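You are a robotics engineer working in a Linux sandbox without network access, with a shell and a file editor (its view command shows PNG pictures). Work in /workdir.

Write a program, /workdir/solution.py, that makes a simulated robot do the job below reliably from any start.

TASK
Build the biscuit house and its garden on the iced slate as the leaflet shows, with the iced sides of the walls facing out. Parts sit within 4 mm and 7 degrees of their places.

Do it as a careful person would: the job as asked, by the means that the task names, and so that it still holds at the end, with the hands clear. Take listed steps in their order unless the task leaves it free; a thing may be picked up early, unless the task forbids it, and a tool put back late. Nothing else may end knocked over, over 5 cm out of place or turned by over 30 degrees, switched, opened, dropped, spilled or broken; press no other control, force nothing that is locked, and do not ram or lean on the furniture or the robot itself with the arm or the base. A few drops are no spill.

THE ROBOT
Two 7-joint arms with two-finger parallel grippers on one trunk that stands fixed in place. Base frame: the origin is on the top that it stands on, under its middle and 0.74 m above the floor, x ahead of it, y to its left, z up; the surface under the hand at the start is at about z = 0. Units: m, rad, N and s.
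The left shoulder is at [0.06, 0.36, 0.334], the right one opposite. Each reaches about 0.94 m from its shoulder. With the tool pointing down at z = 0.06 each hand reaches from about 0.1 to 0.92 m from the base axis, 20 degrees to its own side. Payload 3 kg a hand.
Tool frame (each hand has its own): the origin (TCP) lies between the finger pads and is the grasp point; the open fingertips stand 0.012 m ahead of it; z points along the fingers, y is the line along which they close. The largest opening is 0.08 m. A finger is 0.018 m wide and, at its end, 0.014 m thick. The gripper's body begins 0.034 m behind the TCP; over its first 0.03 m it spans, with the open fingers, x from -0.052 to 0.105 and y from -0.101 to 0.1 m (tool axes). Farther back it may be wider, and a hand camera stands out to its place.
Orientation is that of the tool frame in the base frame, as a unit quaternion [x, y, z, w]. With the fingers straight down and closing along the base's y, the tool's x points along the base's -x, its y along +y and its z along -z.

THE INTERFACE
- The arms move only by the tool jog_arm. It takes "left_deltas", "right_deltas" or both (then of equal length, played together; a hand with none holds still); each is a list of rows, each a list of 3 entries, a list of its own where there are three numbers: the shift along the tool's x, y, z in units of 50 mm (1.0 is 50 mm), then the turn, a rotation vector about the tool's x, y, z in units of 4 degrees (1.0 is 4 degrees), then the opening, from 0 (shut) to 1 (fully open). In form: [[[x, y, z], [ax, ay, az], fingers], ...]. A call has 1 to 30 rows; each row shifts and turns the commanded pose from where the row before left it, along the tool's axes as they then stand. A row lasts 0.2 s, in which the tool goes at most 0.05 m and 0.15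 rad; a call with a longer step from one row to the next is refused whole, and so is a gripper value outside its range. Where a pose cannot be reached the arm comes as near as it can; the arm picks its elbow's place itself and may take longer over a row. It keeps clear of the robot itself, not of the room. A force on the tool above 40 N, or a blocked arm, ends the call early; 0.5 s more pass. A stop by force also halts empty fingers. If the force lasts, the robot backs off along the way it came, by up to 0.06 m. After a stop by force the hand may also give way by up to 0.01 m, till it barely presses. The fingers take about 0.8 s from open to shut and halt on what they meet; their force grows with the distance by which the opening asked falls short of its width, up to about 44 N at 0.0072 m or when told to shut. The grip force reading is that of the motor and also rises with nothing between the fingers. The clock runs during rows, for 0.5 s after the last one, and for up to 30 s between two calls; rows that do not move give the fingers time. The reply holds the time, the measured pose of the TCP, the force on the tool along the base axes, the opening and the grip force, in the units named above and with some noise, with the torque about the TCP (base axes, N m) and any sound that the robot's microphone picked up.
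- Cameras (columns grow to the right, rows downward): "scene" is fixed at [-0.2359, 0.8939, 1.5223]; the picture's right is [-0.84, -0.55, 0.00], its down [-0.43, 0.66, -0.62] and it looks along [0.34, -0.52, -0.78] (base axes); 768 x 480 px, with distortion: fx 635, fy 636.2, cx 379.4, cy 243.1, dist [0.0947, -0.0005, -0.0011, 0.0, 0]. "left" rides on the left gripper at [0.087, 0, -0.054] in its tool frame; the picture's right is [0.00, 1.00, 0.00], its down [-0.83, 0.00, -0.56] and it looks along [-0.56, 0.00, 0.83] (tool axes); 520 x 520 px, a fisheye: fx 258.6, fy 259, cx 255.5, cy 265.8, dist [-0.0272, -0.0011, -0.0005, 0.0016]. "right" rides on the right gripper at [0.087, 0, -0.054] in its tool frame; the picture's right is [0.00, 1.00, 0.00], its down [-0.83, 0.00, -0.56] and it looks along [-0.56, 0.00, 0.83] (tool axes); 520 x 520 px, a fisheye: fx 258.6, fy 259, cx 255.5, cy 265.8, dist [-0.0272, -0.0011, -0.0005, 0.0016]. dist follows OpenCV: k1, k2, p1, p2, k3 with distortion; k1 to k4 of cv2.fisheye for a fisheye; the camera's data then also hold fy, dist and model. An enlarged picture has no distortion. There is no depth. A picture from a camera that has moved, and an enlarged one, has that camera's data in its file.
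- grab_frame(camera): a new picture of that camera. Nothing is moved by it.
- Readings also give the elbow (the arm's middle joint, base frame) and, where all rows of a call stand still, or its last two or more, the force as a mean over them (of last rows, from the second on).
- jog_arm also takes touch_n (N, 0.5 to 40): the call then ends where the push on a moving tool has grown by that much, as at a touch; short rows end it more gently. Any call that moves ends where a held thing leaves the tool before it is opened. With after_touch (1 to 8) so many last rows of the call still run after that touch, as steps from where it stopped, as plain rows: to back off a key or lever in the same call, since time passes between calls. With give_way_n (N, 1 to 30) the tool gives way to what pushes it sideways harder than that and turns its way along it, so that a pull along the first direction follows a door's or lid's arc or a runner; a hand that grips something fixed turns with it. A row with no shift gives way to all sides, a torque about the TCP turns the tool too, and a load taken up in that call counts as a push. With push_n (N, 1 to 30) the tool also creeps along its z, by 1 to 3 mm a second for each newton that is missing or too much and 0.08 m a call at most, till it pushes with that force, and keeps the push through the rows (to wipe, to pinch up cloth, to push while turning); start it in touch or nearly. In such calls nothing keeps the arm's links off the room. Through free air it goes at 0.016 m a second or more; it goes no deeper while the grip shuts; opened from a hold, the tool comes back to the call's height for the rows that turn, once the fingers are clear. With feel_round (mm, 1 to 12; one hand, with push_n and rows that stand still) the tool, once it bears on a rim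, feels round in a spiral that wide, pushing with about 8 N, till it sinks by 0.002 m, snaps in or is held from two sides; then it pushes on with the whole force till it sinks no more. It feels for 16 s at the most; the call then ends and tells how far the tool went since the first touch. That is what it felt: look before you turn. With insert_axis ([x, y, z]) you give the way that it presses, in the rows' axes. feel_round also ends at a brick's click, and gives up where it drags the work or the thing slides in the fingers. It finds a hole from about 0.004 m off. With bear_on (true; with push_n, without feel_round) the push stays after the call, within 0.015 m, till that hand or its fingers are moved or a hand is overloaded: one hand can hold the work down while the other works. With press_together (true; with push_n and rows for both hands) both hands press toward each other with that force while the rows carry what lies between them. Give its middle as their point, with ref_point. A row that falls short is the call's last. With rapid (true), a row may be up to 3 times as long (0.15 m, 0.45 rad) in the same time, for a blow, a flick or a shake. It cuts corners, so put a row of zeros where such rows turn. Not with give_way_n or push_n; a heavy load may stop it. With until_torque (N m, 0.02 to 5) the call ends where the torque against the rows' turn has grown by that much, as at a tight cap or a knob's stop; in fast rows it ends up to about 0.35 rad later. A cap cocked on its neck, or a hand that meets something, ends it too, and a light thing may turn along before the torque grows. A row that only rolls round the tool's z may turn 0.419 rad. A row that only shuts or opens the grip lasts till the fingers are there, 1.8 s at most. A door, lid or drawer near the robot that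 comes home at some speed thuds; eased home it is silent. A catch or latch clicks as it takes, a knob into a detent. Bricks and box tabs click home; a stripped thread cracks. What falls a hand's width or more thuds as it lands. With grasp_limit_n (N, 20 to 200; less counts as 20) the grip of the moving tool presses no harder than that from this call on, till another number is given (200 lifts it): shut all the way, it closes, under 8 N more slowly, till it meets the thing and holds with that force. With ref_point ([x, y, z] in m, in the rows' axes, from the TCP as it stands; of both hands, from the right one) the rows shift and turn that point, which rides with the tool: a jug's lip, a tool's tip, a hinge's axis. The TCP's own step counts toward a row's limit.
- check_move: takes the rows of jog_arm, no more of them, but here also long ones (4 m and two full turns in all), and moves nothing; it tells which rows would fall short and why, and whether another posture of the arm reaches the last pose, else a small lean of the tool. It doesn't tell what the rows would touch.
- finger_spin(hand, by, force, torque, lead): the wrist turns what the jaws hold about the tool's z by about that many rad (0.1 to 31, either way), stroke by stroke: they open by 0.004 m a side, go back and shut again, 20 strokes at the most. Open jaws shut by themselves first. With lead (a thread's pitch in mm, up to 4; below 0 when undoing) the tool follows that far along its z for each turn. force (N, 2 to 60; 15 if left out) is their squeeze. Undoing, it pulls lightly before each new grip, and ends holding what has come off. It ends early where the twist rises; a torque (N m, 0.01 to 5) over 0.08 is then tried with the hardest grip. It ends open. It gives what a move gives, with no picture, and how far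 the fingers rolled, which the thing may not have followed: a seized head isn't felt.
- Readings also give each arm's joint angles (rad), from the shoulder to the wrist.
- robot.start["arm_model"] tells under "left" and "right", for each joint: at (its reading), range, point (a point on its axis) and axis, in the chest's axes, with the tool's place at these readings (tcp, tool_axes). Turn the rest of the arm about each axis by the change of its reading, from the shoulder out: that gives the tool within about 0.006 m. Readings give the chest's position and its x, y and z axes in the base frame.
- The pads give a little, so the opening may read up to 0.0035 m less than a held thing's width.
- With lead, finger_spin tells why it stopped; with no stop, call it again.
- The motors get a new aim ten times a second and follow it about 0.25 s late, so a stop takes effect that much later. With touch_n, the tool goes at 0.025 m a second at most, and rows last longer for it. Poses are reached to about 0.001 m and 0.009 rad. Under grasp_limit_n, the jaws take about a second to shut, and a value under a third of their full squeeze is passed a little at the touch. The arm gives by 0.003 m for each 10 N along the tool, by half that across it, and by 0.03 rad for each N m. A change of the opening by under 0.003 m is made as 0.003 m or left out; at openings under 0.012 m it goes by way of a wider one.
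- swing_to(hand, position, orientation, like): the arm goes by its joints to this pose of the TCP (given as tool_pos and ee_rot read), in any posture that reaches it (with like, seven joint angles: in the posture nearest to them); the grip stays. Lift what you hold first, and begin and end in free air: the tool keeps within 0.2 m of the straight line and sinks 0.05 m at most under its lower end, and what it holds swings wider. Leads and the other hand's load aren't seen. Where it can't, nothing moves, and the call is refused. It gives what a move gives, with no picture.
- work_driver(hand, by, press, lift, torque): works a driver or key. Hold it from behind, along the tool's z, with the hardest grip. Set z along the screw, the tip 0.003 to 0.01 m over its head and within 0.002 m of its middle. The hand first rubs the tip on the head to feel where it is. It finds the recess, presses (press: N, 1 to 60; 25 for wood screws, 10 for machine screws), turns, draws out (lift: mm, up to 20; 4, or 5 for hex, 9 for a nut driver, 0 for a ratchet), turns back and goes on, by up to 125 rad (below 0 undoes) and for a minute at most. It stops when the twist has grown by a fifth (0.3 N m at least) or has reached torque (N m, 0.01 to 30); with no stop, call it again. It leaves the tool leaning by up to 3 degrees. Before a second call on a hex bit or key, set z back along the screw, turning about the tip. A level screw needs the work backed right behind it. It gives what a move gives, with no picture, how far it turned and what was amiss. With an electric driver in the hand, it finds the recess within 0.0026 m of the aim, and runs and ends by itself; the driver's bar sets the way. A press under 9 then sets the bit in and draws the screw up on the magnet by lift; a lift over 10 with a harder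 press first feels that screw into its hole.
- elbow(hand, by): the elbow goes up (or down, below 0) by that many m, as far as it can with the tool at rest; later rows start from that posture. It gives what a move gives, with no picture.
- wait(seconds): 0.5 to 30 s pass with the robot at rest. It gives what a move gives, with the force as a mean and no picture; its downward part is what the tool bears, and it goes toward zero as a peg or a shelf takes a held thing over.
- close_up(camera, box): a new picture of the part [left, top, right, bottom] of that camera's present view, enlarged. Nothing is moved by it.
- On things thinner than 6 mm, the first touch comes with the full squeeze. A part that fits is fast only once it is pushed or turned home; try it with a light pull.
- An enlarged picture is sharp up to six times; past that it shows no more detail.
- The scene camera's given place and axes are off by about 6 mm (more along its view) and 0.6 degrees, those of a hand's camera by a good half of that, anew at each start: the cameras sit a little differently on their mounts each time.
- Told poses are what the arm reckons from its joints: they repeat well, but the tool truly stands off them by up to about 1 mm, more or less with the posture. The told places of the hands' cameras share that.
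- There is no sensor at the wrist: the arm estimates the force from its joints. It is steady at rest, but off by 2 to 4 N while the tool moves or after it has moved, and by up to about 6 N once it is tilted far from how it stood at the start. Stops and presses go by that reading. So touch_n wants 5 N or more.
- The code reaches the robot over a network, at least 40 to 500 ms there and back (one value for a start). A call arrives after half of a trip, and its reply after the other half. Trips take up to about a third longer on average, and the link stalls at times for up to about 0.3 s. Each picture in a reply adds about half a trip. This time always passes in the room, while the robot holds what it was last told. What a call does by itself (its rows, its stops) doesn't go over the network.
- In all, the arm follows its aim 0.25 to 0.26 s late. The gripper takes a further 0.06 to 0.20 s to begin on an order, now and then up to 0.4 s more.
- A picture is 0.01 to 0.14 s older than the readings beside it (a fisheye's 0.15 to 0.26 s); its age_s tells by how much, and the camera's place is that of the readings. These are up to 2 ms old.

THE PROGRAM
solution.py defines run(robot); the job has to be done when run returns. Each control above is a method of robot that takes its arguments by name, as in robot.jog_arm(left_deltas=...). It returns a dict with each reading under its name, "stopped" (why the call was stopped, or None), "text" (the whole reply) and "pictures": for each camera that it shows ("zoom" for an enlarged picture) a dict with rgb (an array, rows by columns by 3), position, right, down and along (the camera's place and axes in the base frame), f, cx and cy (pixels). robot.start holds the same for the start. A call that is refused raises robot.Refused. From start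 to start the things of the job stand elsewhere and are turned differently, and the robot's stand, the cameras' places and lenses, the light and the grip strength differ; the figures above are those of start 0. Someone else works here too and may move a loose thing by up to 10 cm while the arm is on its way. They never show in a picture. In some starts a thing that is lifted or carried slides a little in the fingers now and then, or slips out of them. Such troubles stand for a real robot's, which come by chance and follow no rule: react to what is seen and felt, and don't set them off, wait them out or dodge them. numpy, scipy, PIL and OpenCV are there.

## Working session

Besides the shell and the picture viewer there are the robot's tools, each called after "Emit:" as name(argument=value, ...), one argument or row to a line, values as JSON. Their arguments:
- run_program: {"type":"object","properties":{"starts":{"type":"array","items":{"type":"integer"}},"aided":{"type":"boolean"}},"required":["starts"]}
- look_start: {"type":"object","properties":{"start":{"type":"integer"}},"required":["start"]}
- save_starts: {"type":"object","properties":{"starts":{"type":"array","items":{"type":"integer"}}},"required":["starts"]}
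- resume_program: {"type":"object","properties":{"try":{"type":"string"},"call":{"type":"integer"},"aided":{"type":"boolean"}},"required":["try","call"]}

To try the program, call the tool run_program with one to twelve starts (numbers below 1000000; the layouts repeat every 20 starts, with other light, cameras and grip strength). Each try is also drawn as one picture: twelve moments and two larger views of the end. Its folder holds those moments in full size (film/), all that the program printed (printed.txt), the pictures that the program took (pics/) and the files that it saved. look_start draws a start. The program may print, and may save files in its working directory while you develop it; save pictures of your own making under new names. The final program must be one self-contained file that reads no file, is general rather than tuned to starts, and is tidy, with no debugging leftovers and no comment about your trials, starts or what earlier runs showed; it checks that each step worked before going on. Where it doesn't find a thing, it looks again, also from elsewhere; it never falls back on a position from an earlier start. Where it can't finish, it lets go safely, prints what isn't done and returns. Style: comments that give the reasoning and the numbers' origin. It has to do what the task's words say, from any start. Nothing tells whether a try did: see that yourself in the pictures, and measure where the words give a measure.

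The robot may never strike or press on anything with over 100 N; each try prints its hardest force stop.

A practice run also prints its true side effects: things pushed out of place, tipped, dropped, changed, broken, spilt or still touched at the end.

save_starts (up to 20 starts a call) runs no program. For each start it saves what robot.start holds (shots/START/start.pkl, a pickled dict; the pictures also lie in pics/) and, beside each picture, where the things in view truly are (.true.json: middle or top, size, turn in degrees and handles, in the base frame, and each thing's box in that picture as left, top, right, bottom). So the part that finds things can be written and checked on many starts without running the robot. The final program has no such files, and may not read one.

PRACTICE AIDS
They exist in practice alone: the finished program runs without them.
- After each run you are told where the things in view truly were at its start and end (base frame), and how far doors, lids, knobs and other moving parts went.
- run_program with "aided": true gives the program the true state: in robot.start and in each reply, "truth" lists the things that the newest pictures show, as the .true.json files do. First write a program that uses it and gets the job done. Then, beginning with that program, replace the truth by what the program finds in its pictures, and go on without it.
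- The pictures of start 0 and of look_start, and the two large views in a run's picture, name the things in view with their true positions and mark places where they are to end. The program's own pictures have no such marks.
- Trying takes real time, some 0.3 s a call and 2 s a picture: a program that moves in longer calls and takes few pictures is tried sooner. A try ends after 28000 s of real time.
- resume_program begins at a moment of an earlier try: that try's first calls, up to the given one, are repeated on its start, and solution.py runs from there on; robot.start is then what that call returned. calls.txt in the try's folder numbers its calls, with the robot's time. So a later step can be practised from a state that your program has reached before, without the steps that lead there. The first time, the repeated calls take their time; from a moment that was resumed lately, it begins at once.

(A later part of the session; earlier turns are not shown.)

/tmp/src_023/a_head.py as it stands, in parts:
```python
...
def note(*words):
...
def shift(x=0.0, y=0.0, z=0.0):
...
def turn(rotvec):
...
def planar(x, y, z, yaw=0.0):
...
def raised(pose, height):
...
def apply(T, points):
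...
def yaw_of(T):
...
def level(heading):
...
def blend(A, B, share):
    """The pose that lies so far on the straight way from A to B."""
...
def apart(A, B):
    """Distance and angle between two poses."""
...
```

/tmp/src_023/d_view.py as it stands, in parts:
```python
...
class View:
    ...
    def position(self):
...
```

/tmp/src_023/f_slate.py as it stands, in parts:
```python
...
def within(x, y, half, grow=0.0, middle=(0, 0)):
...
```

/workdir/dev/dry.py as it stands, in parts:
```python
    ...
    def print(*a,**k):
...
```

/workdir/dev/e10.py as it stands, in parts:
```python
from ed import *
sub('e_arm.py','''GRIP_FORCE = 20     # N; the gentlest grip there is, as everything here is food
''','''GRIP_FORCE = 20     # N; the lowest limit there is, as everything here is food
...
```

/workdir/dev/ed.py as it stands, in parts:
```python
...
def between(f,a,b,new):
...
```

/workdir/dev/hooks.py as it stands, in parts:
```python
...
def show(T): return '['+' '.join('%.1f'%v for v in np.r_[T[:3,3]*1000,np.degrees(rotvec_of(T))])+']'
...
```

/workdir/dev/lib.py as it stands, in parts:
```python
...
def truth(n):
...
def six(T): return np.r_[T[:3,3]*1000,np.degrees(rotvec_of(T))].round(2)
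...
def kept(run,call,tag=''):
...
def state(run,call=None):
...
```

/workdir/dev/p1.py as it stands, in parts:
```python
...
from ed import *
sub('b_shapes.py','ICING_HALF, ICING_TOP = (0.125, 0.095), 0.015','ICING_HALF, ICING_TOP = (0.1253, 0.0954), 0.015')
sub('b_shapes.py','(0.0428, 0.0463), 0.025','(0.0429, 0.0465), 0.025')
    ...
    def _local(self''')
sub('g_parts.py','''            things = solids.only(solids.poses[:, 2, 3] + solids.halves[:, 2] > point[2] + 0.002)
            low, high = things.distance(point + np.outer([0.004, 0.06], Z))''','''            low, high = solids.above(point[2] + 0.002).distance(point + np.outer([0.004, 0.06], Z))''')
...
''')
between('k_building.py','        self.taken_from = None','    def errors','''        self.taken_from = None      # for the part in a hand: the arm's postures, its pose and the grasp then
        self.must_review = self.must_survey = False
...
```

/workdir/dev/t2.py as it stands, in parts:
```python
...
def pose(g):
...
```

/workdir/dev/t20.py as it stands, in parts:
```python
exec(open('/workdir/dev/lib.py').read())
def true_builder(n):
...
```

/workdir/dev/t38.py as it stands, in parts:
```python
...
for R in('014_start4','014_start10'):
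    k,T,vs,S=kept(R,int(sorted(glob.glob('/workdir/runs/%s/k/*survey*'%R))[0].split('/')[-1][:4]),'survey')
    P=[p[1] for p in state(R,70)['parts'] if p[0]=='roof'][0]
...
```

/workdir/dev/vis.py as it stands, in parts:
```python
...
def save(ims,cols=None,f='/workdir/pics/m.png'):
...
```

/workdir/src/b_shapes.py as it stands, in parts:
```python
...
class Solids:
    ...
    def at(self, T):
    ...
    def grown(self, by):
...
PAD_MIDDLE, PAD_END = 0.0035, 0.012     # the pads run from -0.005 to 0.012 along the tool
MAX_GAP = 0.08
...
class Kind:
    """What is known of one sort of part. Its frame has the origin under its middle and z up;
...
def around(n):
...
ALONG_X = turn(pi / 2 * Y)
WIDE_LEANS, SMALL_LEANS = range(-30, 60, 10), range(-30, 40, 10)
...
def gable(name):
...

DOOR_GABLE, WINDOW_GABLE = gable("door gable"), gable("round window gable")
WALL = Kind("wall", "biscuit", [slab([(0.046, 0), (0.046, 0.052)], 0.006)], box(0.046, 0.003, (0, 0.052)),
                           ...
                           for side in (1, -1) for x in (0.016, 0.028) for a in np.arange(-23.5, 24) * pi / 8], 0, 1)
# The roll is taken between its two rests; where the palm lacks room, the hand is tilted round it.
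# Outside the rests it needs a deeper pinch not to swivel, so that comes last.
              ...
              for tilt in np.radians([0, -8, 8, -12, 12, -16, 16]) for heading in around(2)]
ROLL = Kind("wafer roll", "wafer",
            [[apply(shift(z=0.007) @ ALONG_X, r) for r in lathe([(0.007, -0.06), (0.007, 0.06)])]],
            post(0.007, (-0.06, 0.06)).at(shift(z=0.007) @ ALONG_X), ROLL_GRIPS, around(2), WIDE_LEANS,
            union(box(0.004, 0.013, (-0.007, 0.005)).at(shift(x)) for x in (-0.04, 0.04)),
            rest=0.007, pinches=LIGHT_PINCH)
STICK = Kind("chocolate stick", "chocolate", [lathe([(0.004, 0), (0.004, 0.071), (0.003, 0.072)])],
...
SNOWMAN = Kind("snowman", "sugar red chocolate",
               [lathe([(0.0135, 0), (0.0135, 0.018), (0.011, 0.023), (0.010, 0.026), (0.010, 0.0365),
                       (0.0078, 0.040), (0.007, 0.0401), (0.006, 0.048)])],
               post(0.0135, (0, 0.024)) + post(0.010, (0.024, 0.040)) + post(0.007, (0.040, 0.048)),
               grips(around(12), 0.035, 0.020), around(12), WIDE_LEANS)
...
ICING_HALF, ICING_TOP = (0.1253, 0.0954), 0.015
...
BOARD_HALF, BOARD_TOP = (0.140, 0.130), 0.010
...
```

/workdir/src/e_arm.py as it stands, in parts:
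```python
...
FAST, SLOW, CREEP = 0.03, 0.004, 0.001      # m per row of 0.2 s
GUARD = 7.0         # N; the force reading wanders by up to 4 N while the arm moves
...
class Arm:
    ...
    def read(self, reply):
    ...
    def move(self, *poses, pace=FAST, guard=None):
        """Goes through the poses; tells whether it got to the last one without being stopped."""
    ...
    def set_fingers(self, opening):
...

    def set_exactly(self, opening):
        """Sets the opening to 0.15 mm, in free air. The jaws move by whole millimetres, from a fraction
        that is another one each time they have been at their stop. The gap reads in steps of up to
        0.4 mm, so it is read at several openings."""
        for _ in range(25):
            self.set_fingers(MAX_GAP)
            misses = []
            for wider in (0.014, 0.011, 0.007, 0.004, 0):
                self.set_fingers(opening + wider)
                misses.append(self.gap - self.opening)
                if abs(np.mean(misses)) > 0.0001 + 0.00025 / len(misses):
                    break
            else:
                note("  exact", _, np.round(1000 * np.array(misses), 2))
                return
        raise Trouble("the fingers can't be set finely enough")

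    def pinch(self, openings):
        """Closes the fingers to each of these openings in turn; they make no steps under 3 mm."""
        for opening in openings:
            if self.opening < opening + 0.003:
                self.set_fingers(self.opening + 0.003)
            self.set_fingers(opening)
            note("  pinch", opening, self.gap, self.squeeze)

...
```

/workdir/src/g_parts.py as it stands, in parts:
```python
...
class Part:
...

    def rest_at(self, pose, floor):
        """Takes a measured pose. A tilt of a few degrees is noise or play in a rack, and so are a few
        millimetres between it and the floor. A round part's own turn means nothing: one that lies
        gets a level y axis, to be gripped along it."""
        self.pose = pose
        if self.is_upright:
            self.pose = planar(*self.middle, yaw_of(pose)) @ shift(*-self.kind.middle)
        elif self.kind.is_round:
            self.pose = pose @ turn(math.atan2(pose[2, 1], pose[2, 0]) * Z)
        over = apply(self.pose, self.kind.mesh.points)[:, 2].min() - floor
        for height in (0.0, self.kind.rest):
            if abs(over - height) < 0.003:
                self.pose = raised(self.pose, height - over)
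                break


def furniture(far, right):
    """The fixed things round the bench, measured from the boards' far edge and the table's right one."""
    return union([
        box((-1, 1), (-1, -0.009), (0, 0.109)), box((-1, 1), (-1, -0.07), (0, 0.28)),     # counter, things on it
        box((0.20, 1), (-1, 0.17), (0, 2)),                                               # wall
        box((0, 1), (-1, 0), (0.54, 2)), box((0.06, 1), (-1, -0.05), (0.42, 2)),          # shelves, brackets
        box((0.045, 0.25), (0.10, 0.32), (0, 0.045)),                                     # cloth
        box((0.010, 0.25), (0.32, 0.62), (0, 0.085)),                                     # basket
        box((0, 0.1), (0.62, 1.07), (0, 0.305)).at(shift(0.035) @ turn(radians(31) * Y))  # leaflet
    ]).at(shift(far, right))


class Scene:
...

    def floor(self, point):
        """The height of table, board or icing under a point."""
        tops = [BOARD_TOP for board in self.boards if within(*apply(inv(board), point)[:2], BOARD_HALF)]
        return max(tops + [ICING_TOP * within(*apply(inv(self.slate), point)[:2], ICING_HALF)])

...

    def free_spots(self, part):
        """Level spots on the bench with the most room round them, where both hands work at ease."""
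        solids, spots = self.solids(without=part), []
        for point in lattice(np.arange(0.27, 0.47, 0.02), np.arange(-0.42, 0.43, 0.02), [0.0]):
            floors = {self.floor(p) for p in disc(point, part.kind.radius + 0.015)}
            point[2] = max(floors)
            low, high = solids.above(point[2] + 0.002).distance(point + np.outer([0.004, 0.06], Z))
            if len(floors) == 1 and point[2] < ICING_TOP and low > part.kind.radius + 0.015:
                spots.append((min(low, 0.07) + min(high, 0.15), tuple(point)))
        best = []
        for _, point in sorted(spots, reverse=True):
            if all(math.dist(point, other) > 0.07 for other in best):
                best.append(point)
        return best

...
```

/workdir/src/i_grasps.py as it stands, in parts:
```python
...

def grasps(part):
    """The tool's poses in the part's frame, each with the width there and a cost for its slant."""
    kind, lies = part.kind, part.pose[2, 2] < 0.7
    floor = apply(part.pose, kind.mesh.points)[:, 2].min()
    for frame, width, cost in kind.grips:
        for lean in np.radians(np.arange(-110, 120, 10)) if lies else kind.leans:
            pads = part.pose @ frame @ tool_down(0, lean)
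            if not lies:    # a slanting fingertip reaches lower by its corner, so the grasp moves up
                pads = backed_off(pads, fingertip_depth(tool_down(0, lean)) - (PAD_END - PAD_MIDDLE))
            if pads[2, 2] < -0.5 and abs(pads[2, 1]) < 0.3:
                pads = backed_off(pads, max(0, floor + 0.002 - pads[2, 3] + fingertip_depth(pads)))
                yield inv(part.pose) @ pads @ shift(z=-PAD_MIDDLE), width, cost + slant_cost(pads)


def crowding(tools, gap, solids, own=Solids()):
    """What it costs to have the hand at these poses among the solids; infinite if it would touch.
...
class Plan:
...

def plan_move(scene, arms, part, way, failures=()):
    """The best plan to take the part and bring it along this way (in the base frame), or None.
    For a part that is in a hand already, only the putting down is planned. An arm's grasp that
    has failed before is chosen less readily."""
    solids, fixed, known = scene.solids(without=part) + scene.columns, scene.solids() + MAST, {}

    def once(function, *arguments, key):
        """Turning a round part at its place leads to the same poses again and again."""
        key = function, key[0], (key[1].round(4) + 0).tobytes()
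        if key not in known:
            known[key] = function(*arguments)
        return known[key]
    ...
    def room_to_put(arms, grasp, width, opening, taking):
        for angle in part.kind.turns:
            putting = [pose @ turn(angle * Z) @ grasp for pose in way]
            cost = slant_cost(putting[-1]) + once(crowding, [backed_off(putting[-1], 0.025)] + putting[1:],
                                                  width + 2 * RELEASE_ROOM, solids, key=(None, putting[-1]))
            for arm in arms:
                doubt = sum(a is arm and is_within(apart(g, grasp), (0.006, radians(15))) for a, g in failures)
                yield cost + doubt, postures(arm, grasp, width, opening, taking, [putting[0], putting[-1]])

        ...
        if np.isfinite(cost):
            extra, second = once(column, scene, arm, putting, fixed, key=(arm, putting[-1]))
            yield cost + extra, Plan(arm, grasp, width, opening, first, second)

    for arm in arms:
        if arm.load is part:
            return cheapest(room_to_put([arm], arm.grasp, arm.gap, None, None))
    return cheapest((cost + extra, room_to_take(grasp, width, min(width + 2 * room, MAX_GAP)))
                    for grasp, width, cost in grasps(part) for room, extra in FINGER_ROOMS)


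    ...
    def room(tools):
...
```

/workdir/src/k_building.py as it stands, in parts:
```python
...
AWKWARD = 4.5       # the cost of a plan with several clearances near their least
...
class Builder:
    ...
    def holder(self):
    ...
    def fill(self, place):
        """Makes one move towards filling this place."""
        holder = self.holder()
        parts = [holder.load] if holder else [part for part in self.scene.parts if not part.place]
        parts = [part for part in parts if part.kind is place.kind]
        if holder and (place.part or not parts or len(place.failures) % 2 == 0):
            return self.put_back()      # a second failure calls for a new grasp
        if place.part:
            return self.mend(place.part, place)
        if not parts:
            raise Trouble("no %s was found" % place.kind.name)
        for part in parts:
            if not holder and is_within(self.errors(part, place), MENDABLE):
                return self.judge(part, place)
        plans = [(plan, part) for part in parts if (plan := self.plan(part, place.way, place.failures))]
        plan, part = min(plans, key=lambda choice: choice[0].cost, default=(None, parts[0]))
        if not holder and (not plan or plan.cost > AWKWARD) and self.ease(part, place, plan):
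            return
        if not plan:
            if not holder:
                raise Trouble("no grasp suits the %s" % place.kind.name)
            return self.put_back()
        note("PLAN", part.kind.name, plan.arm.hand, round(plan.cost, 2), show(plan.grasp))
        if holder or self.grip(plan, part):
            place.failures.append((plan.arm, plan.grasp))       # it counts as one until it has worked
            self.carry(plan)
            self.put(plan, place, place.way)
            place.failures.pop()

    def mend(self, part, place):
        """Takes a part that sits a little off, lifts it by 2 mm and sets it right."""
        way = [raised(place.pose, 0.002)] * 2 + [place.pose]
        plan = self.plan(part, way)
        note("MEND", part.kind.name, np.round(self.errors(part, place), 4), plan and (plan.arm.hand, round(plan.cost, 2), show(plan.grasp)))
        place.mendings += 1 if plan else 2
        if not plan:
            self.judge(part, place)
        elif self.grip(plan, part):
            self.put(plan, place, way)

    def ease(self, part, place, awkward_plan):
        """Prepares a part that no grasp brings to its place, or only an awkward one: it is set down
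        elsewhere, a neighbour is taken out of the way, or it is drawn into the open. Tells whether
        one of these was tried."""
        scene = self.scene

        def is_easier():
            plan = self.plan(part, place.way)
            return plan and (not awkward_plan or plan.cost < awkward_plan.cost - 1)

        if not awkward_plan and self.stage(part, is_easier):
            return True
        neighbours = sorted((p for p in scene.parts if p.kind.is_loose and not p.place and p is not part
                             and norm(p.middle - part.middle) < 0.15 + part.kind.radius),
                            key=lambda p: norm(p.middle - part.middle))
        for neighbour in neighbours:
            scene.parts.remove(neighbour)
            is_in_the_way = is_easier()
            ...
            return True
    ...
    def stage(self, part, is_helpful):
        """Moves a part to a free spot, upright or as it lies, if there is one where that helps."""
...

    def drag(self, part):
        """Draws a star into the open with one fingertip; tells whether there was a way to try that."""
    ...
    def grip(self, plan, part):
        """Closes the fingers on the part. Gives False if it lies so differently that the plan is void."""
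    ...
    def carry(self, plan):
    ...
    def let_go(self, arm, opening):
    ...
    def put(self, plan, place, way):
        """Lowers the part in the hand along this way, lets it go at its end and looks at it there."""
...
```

```bash
cd /workdir; grep -n "def within" -A4 src/*.py; grep -n "\.floor(" src/*.py | cut -c1-170; cat > /tmp/e.py <<'E'
import sys;sys.path.insert(0,'/workdir/dev');from ed import *
f='e_arm.py'
between(f,'    def set_exactly(','    def pinch(','''    def set_exactly(self, opening):
        """Sets a small opening to about 0.2 mm, in free air. The jaws move by whole millimetres, but
        a stroke of over 40 mm ends anywhere within half a millimetre, so that is repeated until it
        suits. The gap reads in steps of up to 0.4 mm, so it is read at several openings."""
        for i in range(40):
            self.set_fingers(MAX_GAP - 0.001 * (i % 5))
            misses = []
            for wider in (0.004, 0.011, 0.007, 0):
                self.set_fingers(opening + wider)
                misses.append(self.gap - self.opening)
                if abs(np.mean(misses)) > 0.00006 + 0.00001 * i + 0.00025 / len(misses):
                    break
            else:
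                note("  exact", i, np.round(1000 * np.array(misses), 2))
                return

''')
f='b_shapes.py'
between(f,'# The roll is taken between','ROLL = Kind(','''# The roll is taken between its two rests, else outside them; where the palm lacks room, the hand is tilted round it.
ROLL_RESTS = 0.04
ROLL_GRIPS = [(shift(side * x, 0, 0.007) @ turn(tilt * X) @ planar(0, 0, 0.005, heading), 0.014, cost + 2 * abs(tilt))
              for x, cost in ((0, 0.0), (0.012, 0.4), (0.024, 2.0), (0.055, 2.5)) for side in {np.sign(x), -np.sign(x)}
              for tilt in np.radians([0, -10, 10]) for heading in around(2)]
''')
sub(f,"for x in (-0.04, 0.04))","for x in (-ROLL_RESTS, ROLL_RESTS))")
f='g_parts.py'
between(f,'    def rest_at(self','\n\ndef furniture','')
between(f,'    def floor(self, point):','    def free_spots','''    def floor(self, points):
        """The height of table, board or icing under a point, or under each of several."""
        tops = [(board, BOARD_HALF, BOARD_TOP) for board in self.boards] + [(self.slate, ICING_HALF, ICING_TOP)]
        return np.max([top * within(*apply(inv(pose), points).T[:2], half) for pose, half, top in tops], 0)

    def lay(self, part, pose):
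        """Takes a measured pose. A tilt of a few degrees is noise or play in a rack, and so are a few
        millimetres between it and the floor. A round part that lies gets a level y axis, to be
        gripped along it."""
        part.pose, kind = pose, part.kind
        if part.is_upright:
            part.pose = planar(*part.middle, yaw_of(pose)) @ shift(*-kind.middle)
        elif kind.is_round:
            part.pose = pose @ turn(math.atan2(pose[2, 1], pose[2, 0]) * Z)
        points = apply(part.pose, kind.mesh.points)
        over = (points[:, 2] - np.minimum(self.floor(points), self.floor(part.middle))).min()
        for height in (0.0, kind.rest):
            if abs(over - height) < 0.003:
                part.pose = raised(part.pose, height - over)
                break

''')
f='k_building.py'
sub(f,'''        if holder or self.grip(plan, part):
            place.failures.append((plan.arm, plan.grasp))       # it counts as one until it has worked
            self.carry(plan)
            self.put(plan, place, place.way)
            place.failures.pop()
''','''        if not holder and not self.grip(plan, part):
            return
        if not holder and part.kind is ROLL and abs(plan.grasp[0, 3]) > ROLL_RESTS:
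            return self.draw_out(plan)
        place.failures.append((plan.arm, plan.grasp))       # it counts as one until it has worked
        self.carry(plan)
        self.put(plan, place, place.way)
        place.failures.pop()

    def draw_out(self, plan):
        """A light pinch at its end doesn't carry the roll. So it is drawn along its rests until its
        middle is where that end was, or as far as there is room. Let go, it tips down to the board."""
        arm, part = plan.arm, plan.arm.load
        side, solids = np.sign(plan.grasp[0, 3]), self.scene.solids().grown(-0.001)
        tools = {length: shift(*side * length * level(yaw_of(part.pose)) + 0.001 * Z) @ arm.pose
                 for length in (0.055, 0.032)}
        length = next((k for k in tools if np.isfinite(crowding([tools[k]], plan.opening, solids))), 0.032)
        note("DRAW", length)
        arm.move(raised(arm.pose, 0.001), tools[length], pace=SLOW, guard=2 * GUARD)
        is_on_rests = part.is_upright and part.pose[2, 3] - self.scene.floor(part.middle) > ROLL.rest / 2
        tip = is_on_rests * side * np.sign(length - ROLL_RESTS) * radians(6)
        self.scene.lay(part, raised(arm.pose @ inv(arm.grasp), -0.002) @ turn(tip * Y))
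        self.scene.parts.append(part)
        self.let_go(arm, plan.opening)
''')
E
python /tmp/e.py; sed -n '/def is_upright/,/^def furniture/p' src/g_parts.py;  export OMP_NUM_THREADS=1; cat > /tmp/a.py <<'E'
__name__='x';exec(open('/workdir/dev/t20.py').read())
for n in map(int,sys.argv[1:]):
    b=true_builder(n);s=b.scene
    for pl in b.places[:6]:
        p=next(p for p in s.parts if p.kind is pl.kind and not p.place);p.pose=s.slate@pl.pose;p.place=pl;pl.part=p
    part=next(p for p in s.parts if p.kind is ROLL);t=time.time();o=[]
    for i in range(2):
        plan=b.plan(part,b.places[6].way)
        G=plan and plan.grasp@shift(z=PAD_MIDDLE)
        o.append(plan and '%s %.1f x%.0f tilt%.0f lean%.0f'%(plan.arm.hand[0],plan.cost,1000*G[0,3],np.degrees(np.arcsin(G[2,1])),np.degrees(np.arcsin(G[0,2]))))
        if not plan or abs(G[0,3])<.04:break
        a=plan.arm;a.load=part;a.grasp=plan.grasp;a.pose=part.pose@plan.grasp;s.parts.remove(part)
        def mv(*P,**k):o.append('%.0f c%.1f'%(1000*apart(a.pose,P[-1])[0],crowding(P[-1:],plan.opening,s.solids().grown(-.001))));a.pose=P[-1]
        a.move=mv;b.let_go=lambda a,x:setattr(a,'load',None);b.draw_out(plan);o.append(six(part.pose)[2])
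    print(n,*o,round(time.time()-t),flush=True)
E
(python /tmp/a.py 0 1 2 3 4 5 6 7 8 9 > /tmp/o1 2>&1 &  python /tmp/a.py 10 11 12 13 14 15 16 17 18 19 > /tmp/o2 2>&1; wait); cat /tmp/o1 /tmp/o2
```

```text
src/f_slate.py:100:def within(x, y, half, grow=0.0, middle=(0, 0)):
src/f_slate.py-101-    return (np.abs(x - middle[0]) < half[0] + grow) & (np.abs(y - middle[1]) < half[1] + grow)
src/f_slate.py-102-
src/f_slate.py-103-
src/f_slate.py-104-def match_pattern(image, pattern, turns, radius):
src/g_parts.py:298:        part.rest_at(pose, self.floor(apply(pose, part.kind.middle)))
src/g_parts.py:304:            floors = {self.floor(p) for p in disc(point, part.kind.radius + 0.015)}
src/g_parts.py:325:                at_step = len({self.floor(p) for p in disc(spot[:3, 3], kind.radius + 0.006)}) > 1
src/g_parts.py:326:                yield kind, stances_at(kind, raised(spot, self.floor(spot[:3, 3])), at_step)
src/g_parts.py:344:                if self.floor(part.middle) == BOARD_TOP and part.is_upright:
src/i_grasps.py:130:    floor, radius = scene.floor(part.middle), part.kind.radius
src/i_grasps.py:162:        is_free = gaps.min() >= min(gaps[0], radius) and {scene.floor(point) for point in line} == {floor}
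    def is_upright(self):
        return self.pose[2, 2] > math.cos(radians(4))



def furniture(far, right):
0 r 5.4 x-55 tilt0 lean20 32 cinf 16.17 r 4.6 x-24 tilt-0 lean20 10
1 l 4.0 x-55 tilt0 lean40 55 c0.0 16.17 l 1.4 x0 tilt-0 lean30 8
2 r 5.0 x-55 tilt0 lean20 32 cinf 16.17 r 3.6 x-55 tilt-0 lean20 32 cinf 16.17 10
3 l 4.2 x55 tilt0 lean-40 55 c0.0 16.0 l 1.9 x12 tilt-0 lean-30 5
4 l 4.4 x55 tilt0 lean-40 55 c0.0 13.24 l 2.0 x12 tilt-0 lean-30 4
5 l 3.9 x-12 tilt0 lean40 5
6 l 8.4 x-55 tilt-10 lean50 32 c2.1 16.17 l 6.6 x-55 tilt-10 lean50 32 cinf 16.17 6
7 l 4.6 x55 tilt0 lean-50 55 c0.0 13.03 l 2.1 x12 tilt-0 lean-40 5
8 l 4.3 x55 tilt0 lean-50 55 c0.0 13.03 l 2.0 x12 tilt-0 lean-40 4
9 l 4.4 x55 tilt0 lean-50 55 c0.0 13.03 l 2.1 x12 tilt-0 lean-40 4
10 l 4.8 x55 tilt0 lean-50 55 c0.0 13.03 l 2.2 x12 tilt-0 lean-30 6
11 l 4.5 x-12 tilt0 lean40 5
12 l 4.0 x-0 tilt0 lean40 7
13 l 6.7 x55 tilt10 lean-30 32 cinf 16.17 l 4.9 x55 tilt0 lean-40 55 c0.0 13.17 6
14 l 5.8 x55 tilt-10 lean-50 55 c0.0 13.03 l 3.8 x55 tilt0 lean-30 55 c0.0 13.17 6
15 l 6.4 x55 tilt10 lean-50 55 c0.0 13.03 l 4.2 x55 tilt0 lean-40 55 c0.0 13.17 6
16 l 4.3 x55 tilt0 lean-50 55 c0.0 13.03 l 2.0 x12 tilt-0 lean-40 4
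17 l 4.8 x-55 tilt-10 lean40 55 c0.0 16.17 r 2.0 x-12 tilt0 lean20 5
18 l 4.3 x55 tilt0 lean-50 55 c0.0 13.03 l 2.0 x12 tilt-0 lean-40 4
19 l 5.6 x55 tilt10 lean-30 55 c1.1 13.03 l 4.7 x-0 tilt10 lean-30 6
```

```bash
cd /workdir; cat > /tmp/e.py <<'E'
import sys;sys.path.insert(0,'/workdir/dev');from ed import *
f='b_shapes.py'
between(f,'# The roll is taken between','ROLL = Kind(','''ROLL_RESTS = 0.04       # it lies on two rests, so far from its middle
''')
sub(f,'''.at(shift(z=0.007) @ ALONG_X), ROLL_GRIPS, around(2), WIDE_LEANS,
''','''.at(shift(z=0.007) @ ALONG_X),
            [g for x in (0, -0.012, 0.012, -0.024, 0.024) for g in roll_grips(x, 3500 * x * x)], around(2), WIDE_LEANS,
''')
sub(f,'''DOOR_GABLE, WINDOW_GABLE = gable(''','''def roll_grips(x, cost=0.0):
    # Where the palm lacks room, the hand is tilted round the roll.
    return [(shift(x, 0, 0.007) @ turn(tilt * X) @ planar(0, 0, 0.005, heading), 0.014, cost + 2 * abs(tilt))
            for tilt in np.radians([0, -10, 10]) for heading in around(2)]


DOOR_GABLE, WINDOW_GABLE = gable(''')
sub('g_parts.py','\n\n\n\ndef furniture','\n\n\ndef furniture')
f='i_grasps.py'
sub(f,'def grasps(part):','def grasps(part, grips):')
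sub(f,'in kind.grips:','in grips:')
sub(f,'def plan_move(scene, arms, part, way, failures=()):','def plan_move(scene, arms, part, way, failures=(), grips=None):')
sub(f,'''    has failed before is chosen less readily."""''','''    has failed before is chosen less readily. With grips of its own, the move doesn't turn the part."""''')
sub(f,'for angle in part.kind.turns:','for angle in [0.0] if grips else part.kind.turns:')
sub(f,'in grasps(part) for','in grasps(part, grips or part.kind.grips) for')
f='k_building.py'
between(f,'''        if not holder and not self.grip(plan, part):''','    def mend(','''        if holder or self.grip(plan, part):
            place.failures.append((plan.arm, plan.grasp))       # it counts as one until it has worked
            self.carry(plan)
            self.put(plan, place, place.way)
            place.failures.pop()

''')
sub(f,'''        if not awkward_plan and self.stage(part, is_easier):
''','''        if part.kind is ROLL and self.draw_out(part, is_easier) or not awkward_plan and self.stage(part, is_easier):
''')
sub(f,'''    def drag(self, part):''','''    def draw_out(self, part, is_helpful):
        """Draws the roll along its rests by an end, if that helps: a light pinch there would not carry it.
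        Once past the farther rest, it tips down to the board by about 6 degrees."""
        scene, start = self.scene, part.pose
        is_on_rests = part.is_upright and start[2, 3] - scene.floor(part.middle) > ROLL.rest / 2
        for length in (0.055, -0.055, 0.032, -0.032):
            stop = shift(*length * level(yaw_of(start))) @ start
            way = [raised(pose, 0.001) for pose in (start, blend(start, stop, 0.5), stop)]
            plan = plan_move(scene, self.arms, part, way, grips=roll_grips(math.copysign(0.055, length)))
            tipped = turn(is_on_rests * np.sign(length * (abs(length) - ROLL_RESTS)) * radians(6) * Y)
            scene.lay(part, stop @ tipped)
            helps, part.pose = plan and is_helpful(), start
            if helps:
                note("DRAW", plan.arm.hand, round(plan.cost, 2), length, show(plan.grasp))
                if self.grip(plan, part):
                    arm = plan.arm
                    arm.move(*(pose @ inv(start) @ arm.pose for pose in way), pace=SLOW, guard=2 * GUARD)
                    scene.lay(part, raised(arm.pose @ inv(arm.grasp), -0.002) @ tipped)
                    scene.parts.append(part)
                    self.let_go(arm, plan.opening)
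                return True
        return False

    def drag(self, part):''')
E
python /tmp/e.py; export OMP_NUM_THREADS=1; cat > /tmp/a.py <<'E'
__name__='x';exec(open('/workdir/dev/t20.py').read())
for n in map(int,sys.argv[1:]):
    b=true_builder(n);s=b.scene
    for pl in b.places[:6]:
        p=next(p for p in s.parts if p.kind is pl.kind and not p.place);p.pose=s.slate@pl.pose;p.place=pl;pl.part=p
    part=next(p for p in s.parts if p.kind is ROLL);t=time.time();o=[]
    def d(plan):
        G=plan and plan.grasp@shift(z=PAD_MIDDLE)
        return plan and '%s %.1f x%.0f tilt%.0f lean%.0f'%(plan.arm.hand[0],plan.cost,1000*G[0,3],np.degrees(np.arcsin(G[2,1])),np.degrees(np.arcsin(G[0,2])))
    def note(*w):
        if w[0] in('DRAW','STAGE'):o.append(w[:4])
    def grip(plan,part):
        a=plan.arm;a.load=part;a.grasp=plan.grasp;a.pose=part.pose@plan.grasp;s.parts.remove(part);a.move=lambda *P,**k:setattr(a,'pose',P[-1]);return True
    def sd(q,T):
        a=b.holder();s.lay(a.load,T@inv(a.grasp));s.parts.append(a.load);a.load=None
    b.grip=grip;b.let_go=lambda a,x:setattr(a,'load',None);b.lift=lambda a:0;b.set_down=sd
    for i in range(4):
        plan=b.plan(part,b.places[6].way);o.append(d(plan))
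        if plan and plan.cost<=AWKWARD or not b.ease(part,b.places[6],plan):break
    print(n,*o,round(time.time()-t),flush=True)
E
(python /tmp/a.py 0 1 2 3 4 5 6 7 8 9 > /tmp/o1 2>&1 &  python /tmp/a.py 10 11 12 13 14 15 16 17 18 19 > /tmp/o2 2>&1; wait); cat /tmp/o1 /tmp/o2
```

```text
0 r 7.3 x-24 tilt-10 lean20 ('STAGE', 'snowman', 'right', np.float64(0.34)) r 6.2 x-24 tilt-10 lean20 ('DRAW', 'right', np.float64(5.95), -0.032) r 3.9 x-24 tilt-0 lean30 34
1 l 4.8 x-24 tilt0 lean40 ('DRAW', 'left', np.float64(1.68), -0.055) l 1.4 x0 tilt-0 lean30 10
2 r 6.1 x-24 tilt-10 lean20 ('DRAW', 'right', np.float64(5.97), -0.032) r 4.3 x-24 tilt-0 lean30 13
3 None ('DRAW', 'left', np.float64(1.93), 0.055) l 2.1 x12 tilt-0 lean-30 7
4 None ('DRAW', 'left', np.float64(1.91), 0.055) l 2.1 x12 tilt-0 lean-30 6
5 l 4.0 x-12 tilt0 lean40 4
6 None 9
7 None ('DRAW', 'left', np.float64(1.97), 0.055) l 2.2 x-0 tilt-0 lean-40 6
8 None ('DRAW', 'left', np.float64(1.97), 0.055) l 2.1 x-0 tilt-0 lean-40 6
9 None ('DRAW', 'left', np.float64(1.97), 0.055) l 2.1 x-0 tilt-0 lean-40 6
10 None ('DRAW', 'left', np.float64(1.97), 0.055) l 2.3 x12 tilt-0 lean-30 8
11 l 4.6 x-12 tilt0 lean40 15
12 l 4.0 x-0 tilt0 lean40 6
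13 None ('STAGE', 'snowman', 'left', np.float64(0.58)) None ('DRAW', 'left', np.float64(1.96), 0.055) l 2.1 x-0 tilt-0 lean-40 18
14 None ('DRAW', 'left', np.float64(3.4), 0.055) l 5.8 x-0 tilt-10 lean-40 ('DRAW', 'left', np.float64(1.31), 0.055) l 1.2 x-0 tilt0 lean-30 11
15 None ('DRAW', 'left', np.float64(4.54), 0.055) l 5.0 x12 tilt0 lean-50 ('DRAW', 'left', np.float64(1.99), 0.055) l 2.1 x12 tilt0 lean-30 13
16 None ('DRAW', 'left', np.float64(1.97), 0.055) l 2.1 x-0 tilt-0 lean-40 7
17 None ('DRAW', 'left', np.float64(2.29), -0.055) r 2.1 x-12 tilt0 lean20 8
18 None ('DRAW', 'left', np.float64(1.97), 0.055) l 2.1 x-0 tilt-0 lean-40 6
19 None ('STAGE', 'snowman', 'left', np.float64(1.01)) None ('DRAW', 'left', np.float64(2.28), 0.055) l 2.4 x12 tilt0 lean-40 15
```

```bash
cd /workdir; export OMP_NUM_THREADS=1; cat > /tmp/d.py <<'E'
__name__='x';exec(open('/workdir/dev/t20.py').read())
b=true_builder(6);s=b.scene
print([(x['name'],x['centre']) for x in truth(6) if 'snow' in x['name']])
for pl in b.places[:6]:
    p=next(p for p in s.parts if p.kind is pl.kind and not p.place);p.pose=s.slate@pl.pose;p.place=pl;pl.part=p
part=next(p for p in s.parts if p.kind is ROLL)
print([(p.kind.name,p.pose[:3,3].round(3).tolist()) for p in s.parts if norm(p.middle-part.middle)<.25])
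sn=next(p for p in s.parts if p.kind is SNOWMAN)
P=b.plan(sn,b.places[15].way);print(P and P.cost)
for sp in s.free_spots(sn)[:4]:
    P=b.plan(sn,[inv(s.slate)@raised(shift(*sp),h) for h in(.015,.006,.001)]);print(np.round(sp,3),P and P.cost)
print([(n,T[:3,3].round(3)) for n,T,i in state('023_start66',100)['parts'] if n=='snowman'])
E
python /tmp/d.py
```

```text
[('sugar snowman', [0.32, 0.499, 0.024])]
[('fence', [0.325, 0.438, 0.01]), ('fence', [0.325, 0.358, 0.01]), ('wafer roll', [0.259, 0.395, 0.017]), ('snowman', [0.32, 0.499, 0.0])]
0.4609537954650842
[0.29 0.28 0.01] 0.8497116803813531
[('snowman', array([0.32 , 0.499, 0.   ]))]
```

```bash
cd /workdir; export OMP_NUM_THREADS=1; cat > /tmp/s.py <<'E'
import sys;sys.path.insert(0,'/workdir/dev');from lib import *
ims=[]
for f in sorted(glob.glob('/workdir/runs/0[12]*/log.txt')):
    run=f.split('/')[3]
    for l in open(f):
        if 'TROUBLE' in l and ('slipped' in l or 'roof did not stay' in l):
            c=int(l.split()[0]);S=[int(x.split('/')[-1][:4]) for x in sorted(glob.glob('/workdir/runs/%s/k/*survey*'%run))];S=[x for x in S if x>c]
            print(run,l.strip()[:70],S[:2])
            if S and any(w in l for w in('gable','wall','roof','stick','fence')):
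                k,T,vs,sol=kept(run,S[0],'survey');left='gable' in l or 'wall' in l or 'fence' in l
                v=[v for v in vs if v.lens.bend is not None and (v.position[1]>0)==left][0];im=v.rgb[::-1,::-1][60:420,60:460].copy();cv2.putText(im,run+l[16:30],(3,14),0,.5,(255,0,0));ims.append(im)
            break
save(ims,4)
E
python /tmp/s.py
```

```text
014_start2 75 TROUBLE it slipped out of the fingers [109]
015_start10 101 TROUBLE it slipped out of the fingers [154, 507]
015_start4 253 TROUBLE it slipped out of the fingers [304, 451]
016_start13 364 TROUBLE it slipped out of the fingers [413, 492]
016_start2 200 TROUBLE it slipped out of the fingers [248, 326]
016_start4 220 TROUBLE it slipped out of the fingers [275, 477]
018_start30 106 TROUBLE it slipped out of the fingers [157, 234]
021_start55 102 TROUBLE it slipped out of the fingers [153, 464]
021_start60 260 TROUBLE it slipped out of the fingers [306, 581]
021_start65 605 TROUBLE it slipped out of the fingers [652, 714]
023_start61 328 TROUBLE the wafer roll slipped out of the fingers [376, 490]
023_start63 64 TROUBLE the round window gable slipped out of the fingers [111, 381]
023_start66 288 TROUBLE the roof did not stay in its place [338, 500]
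023_start68 393 TROUBLE the chocolate stick slipped out of the fingers [440, 518]
023_start74 262 TROUBLE the roof slipped out of the fingers [310, 525]
```

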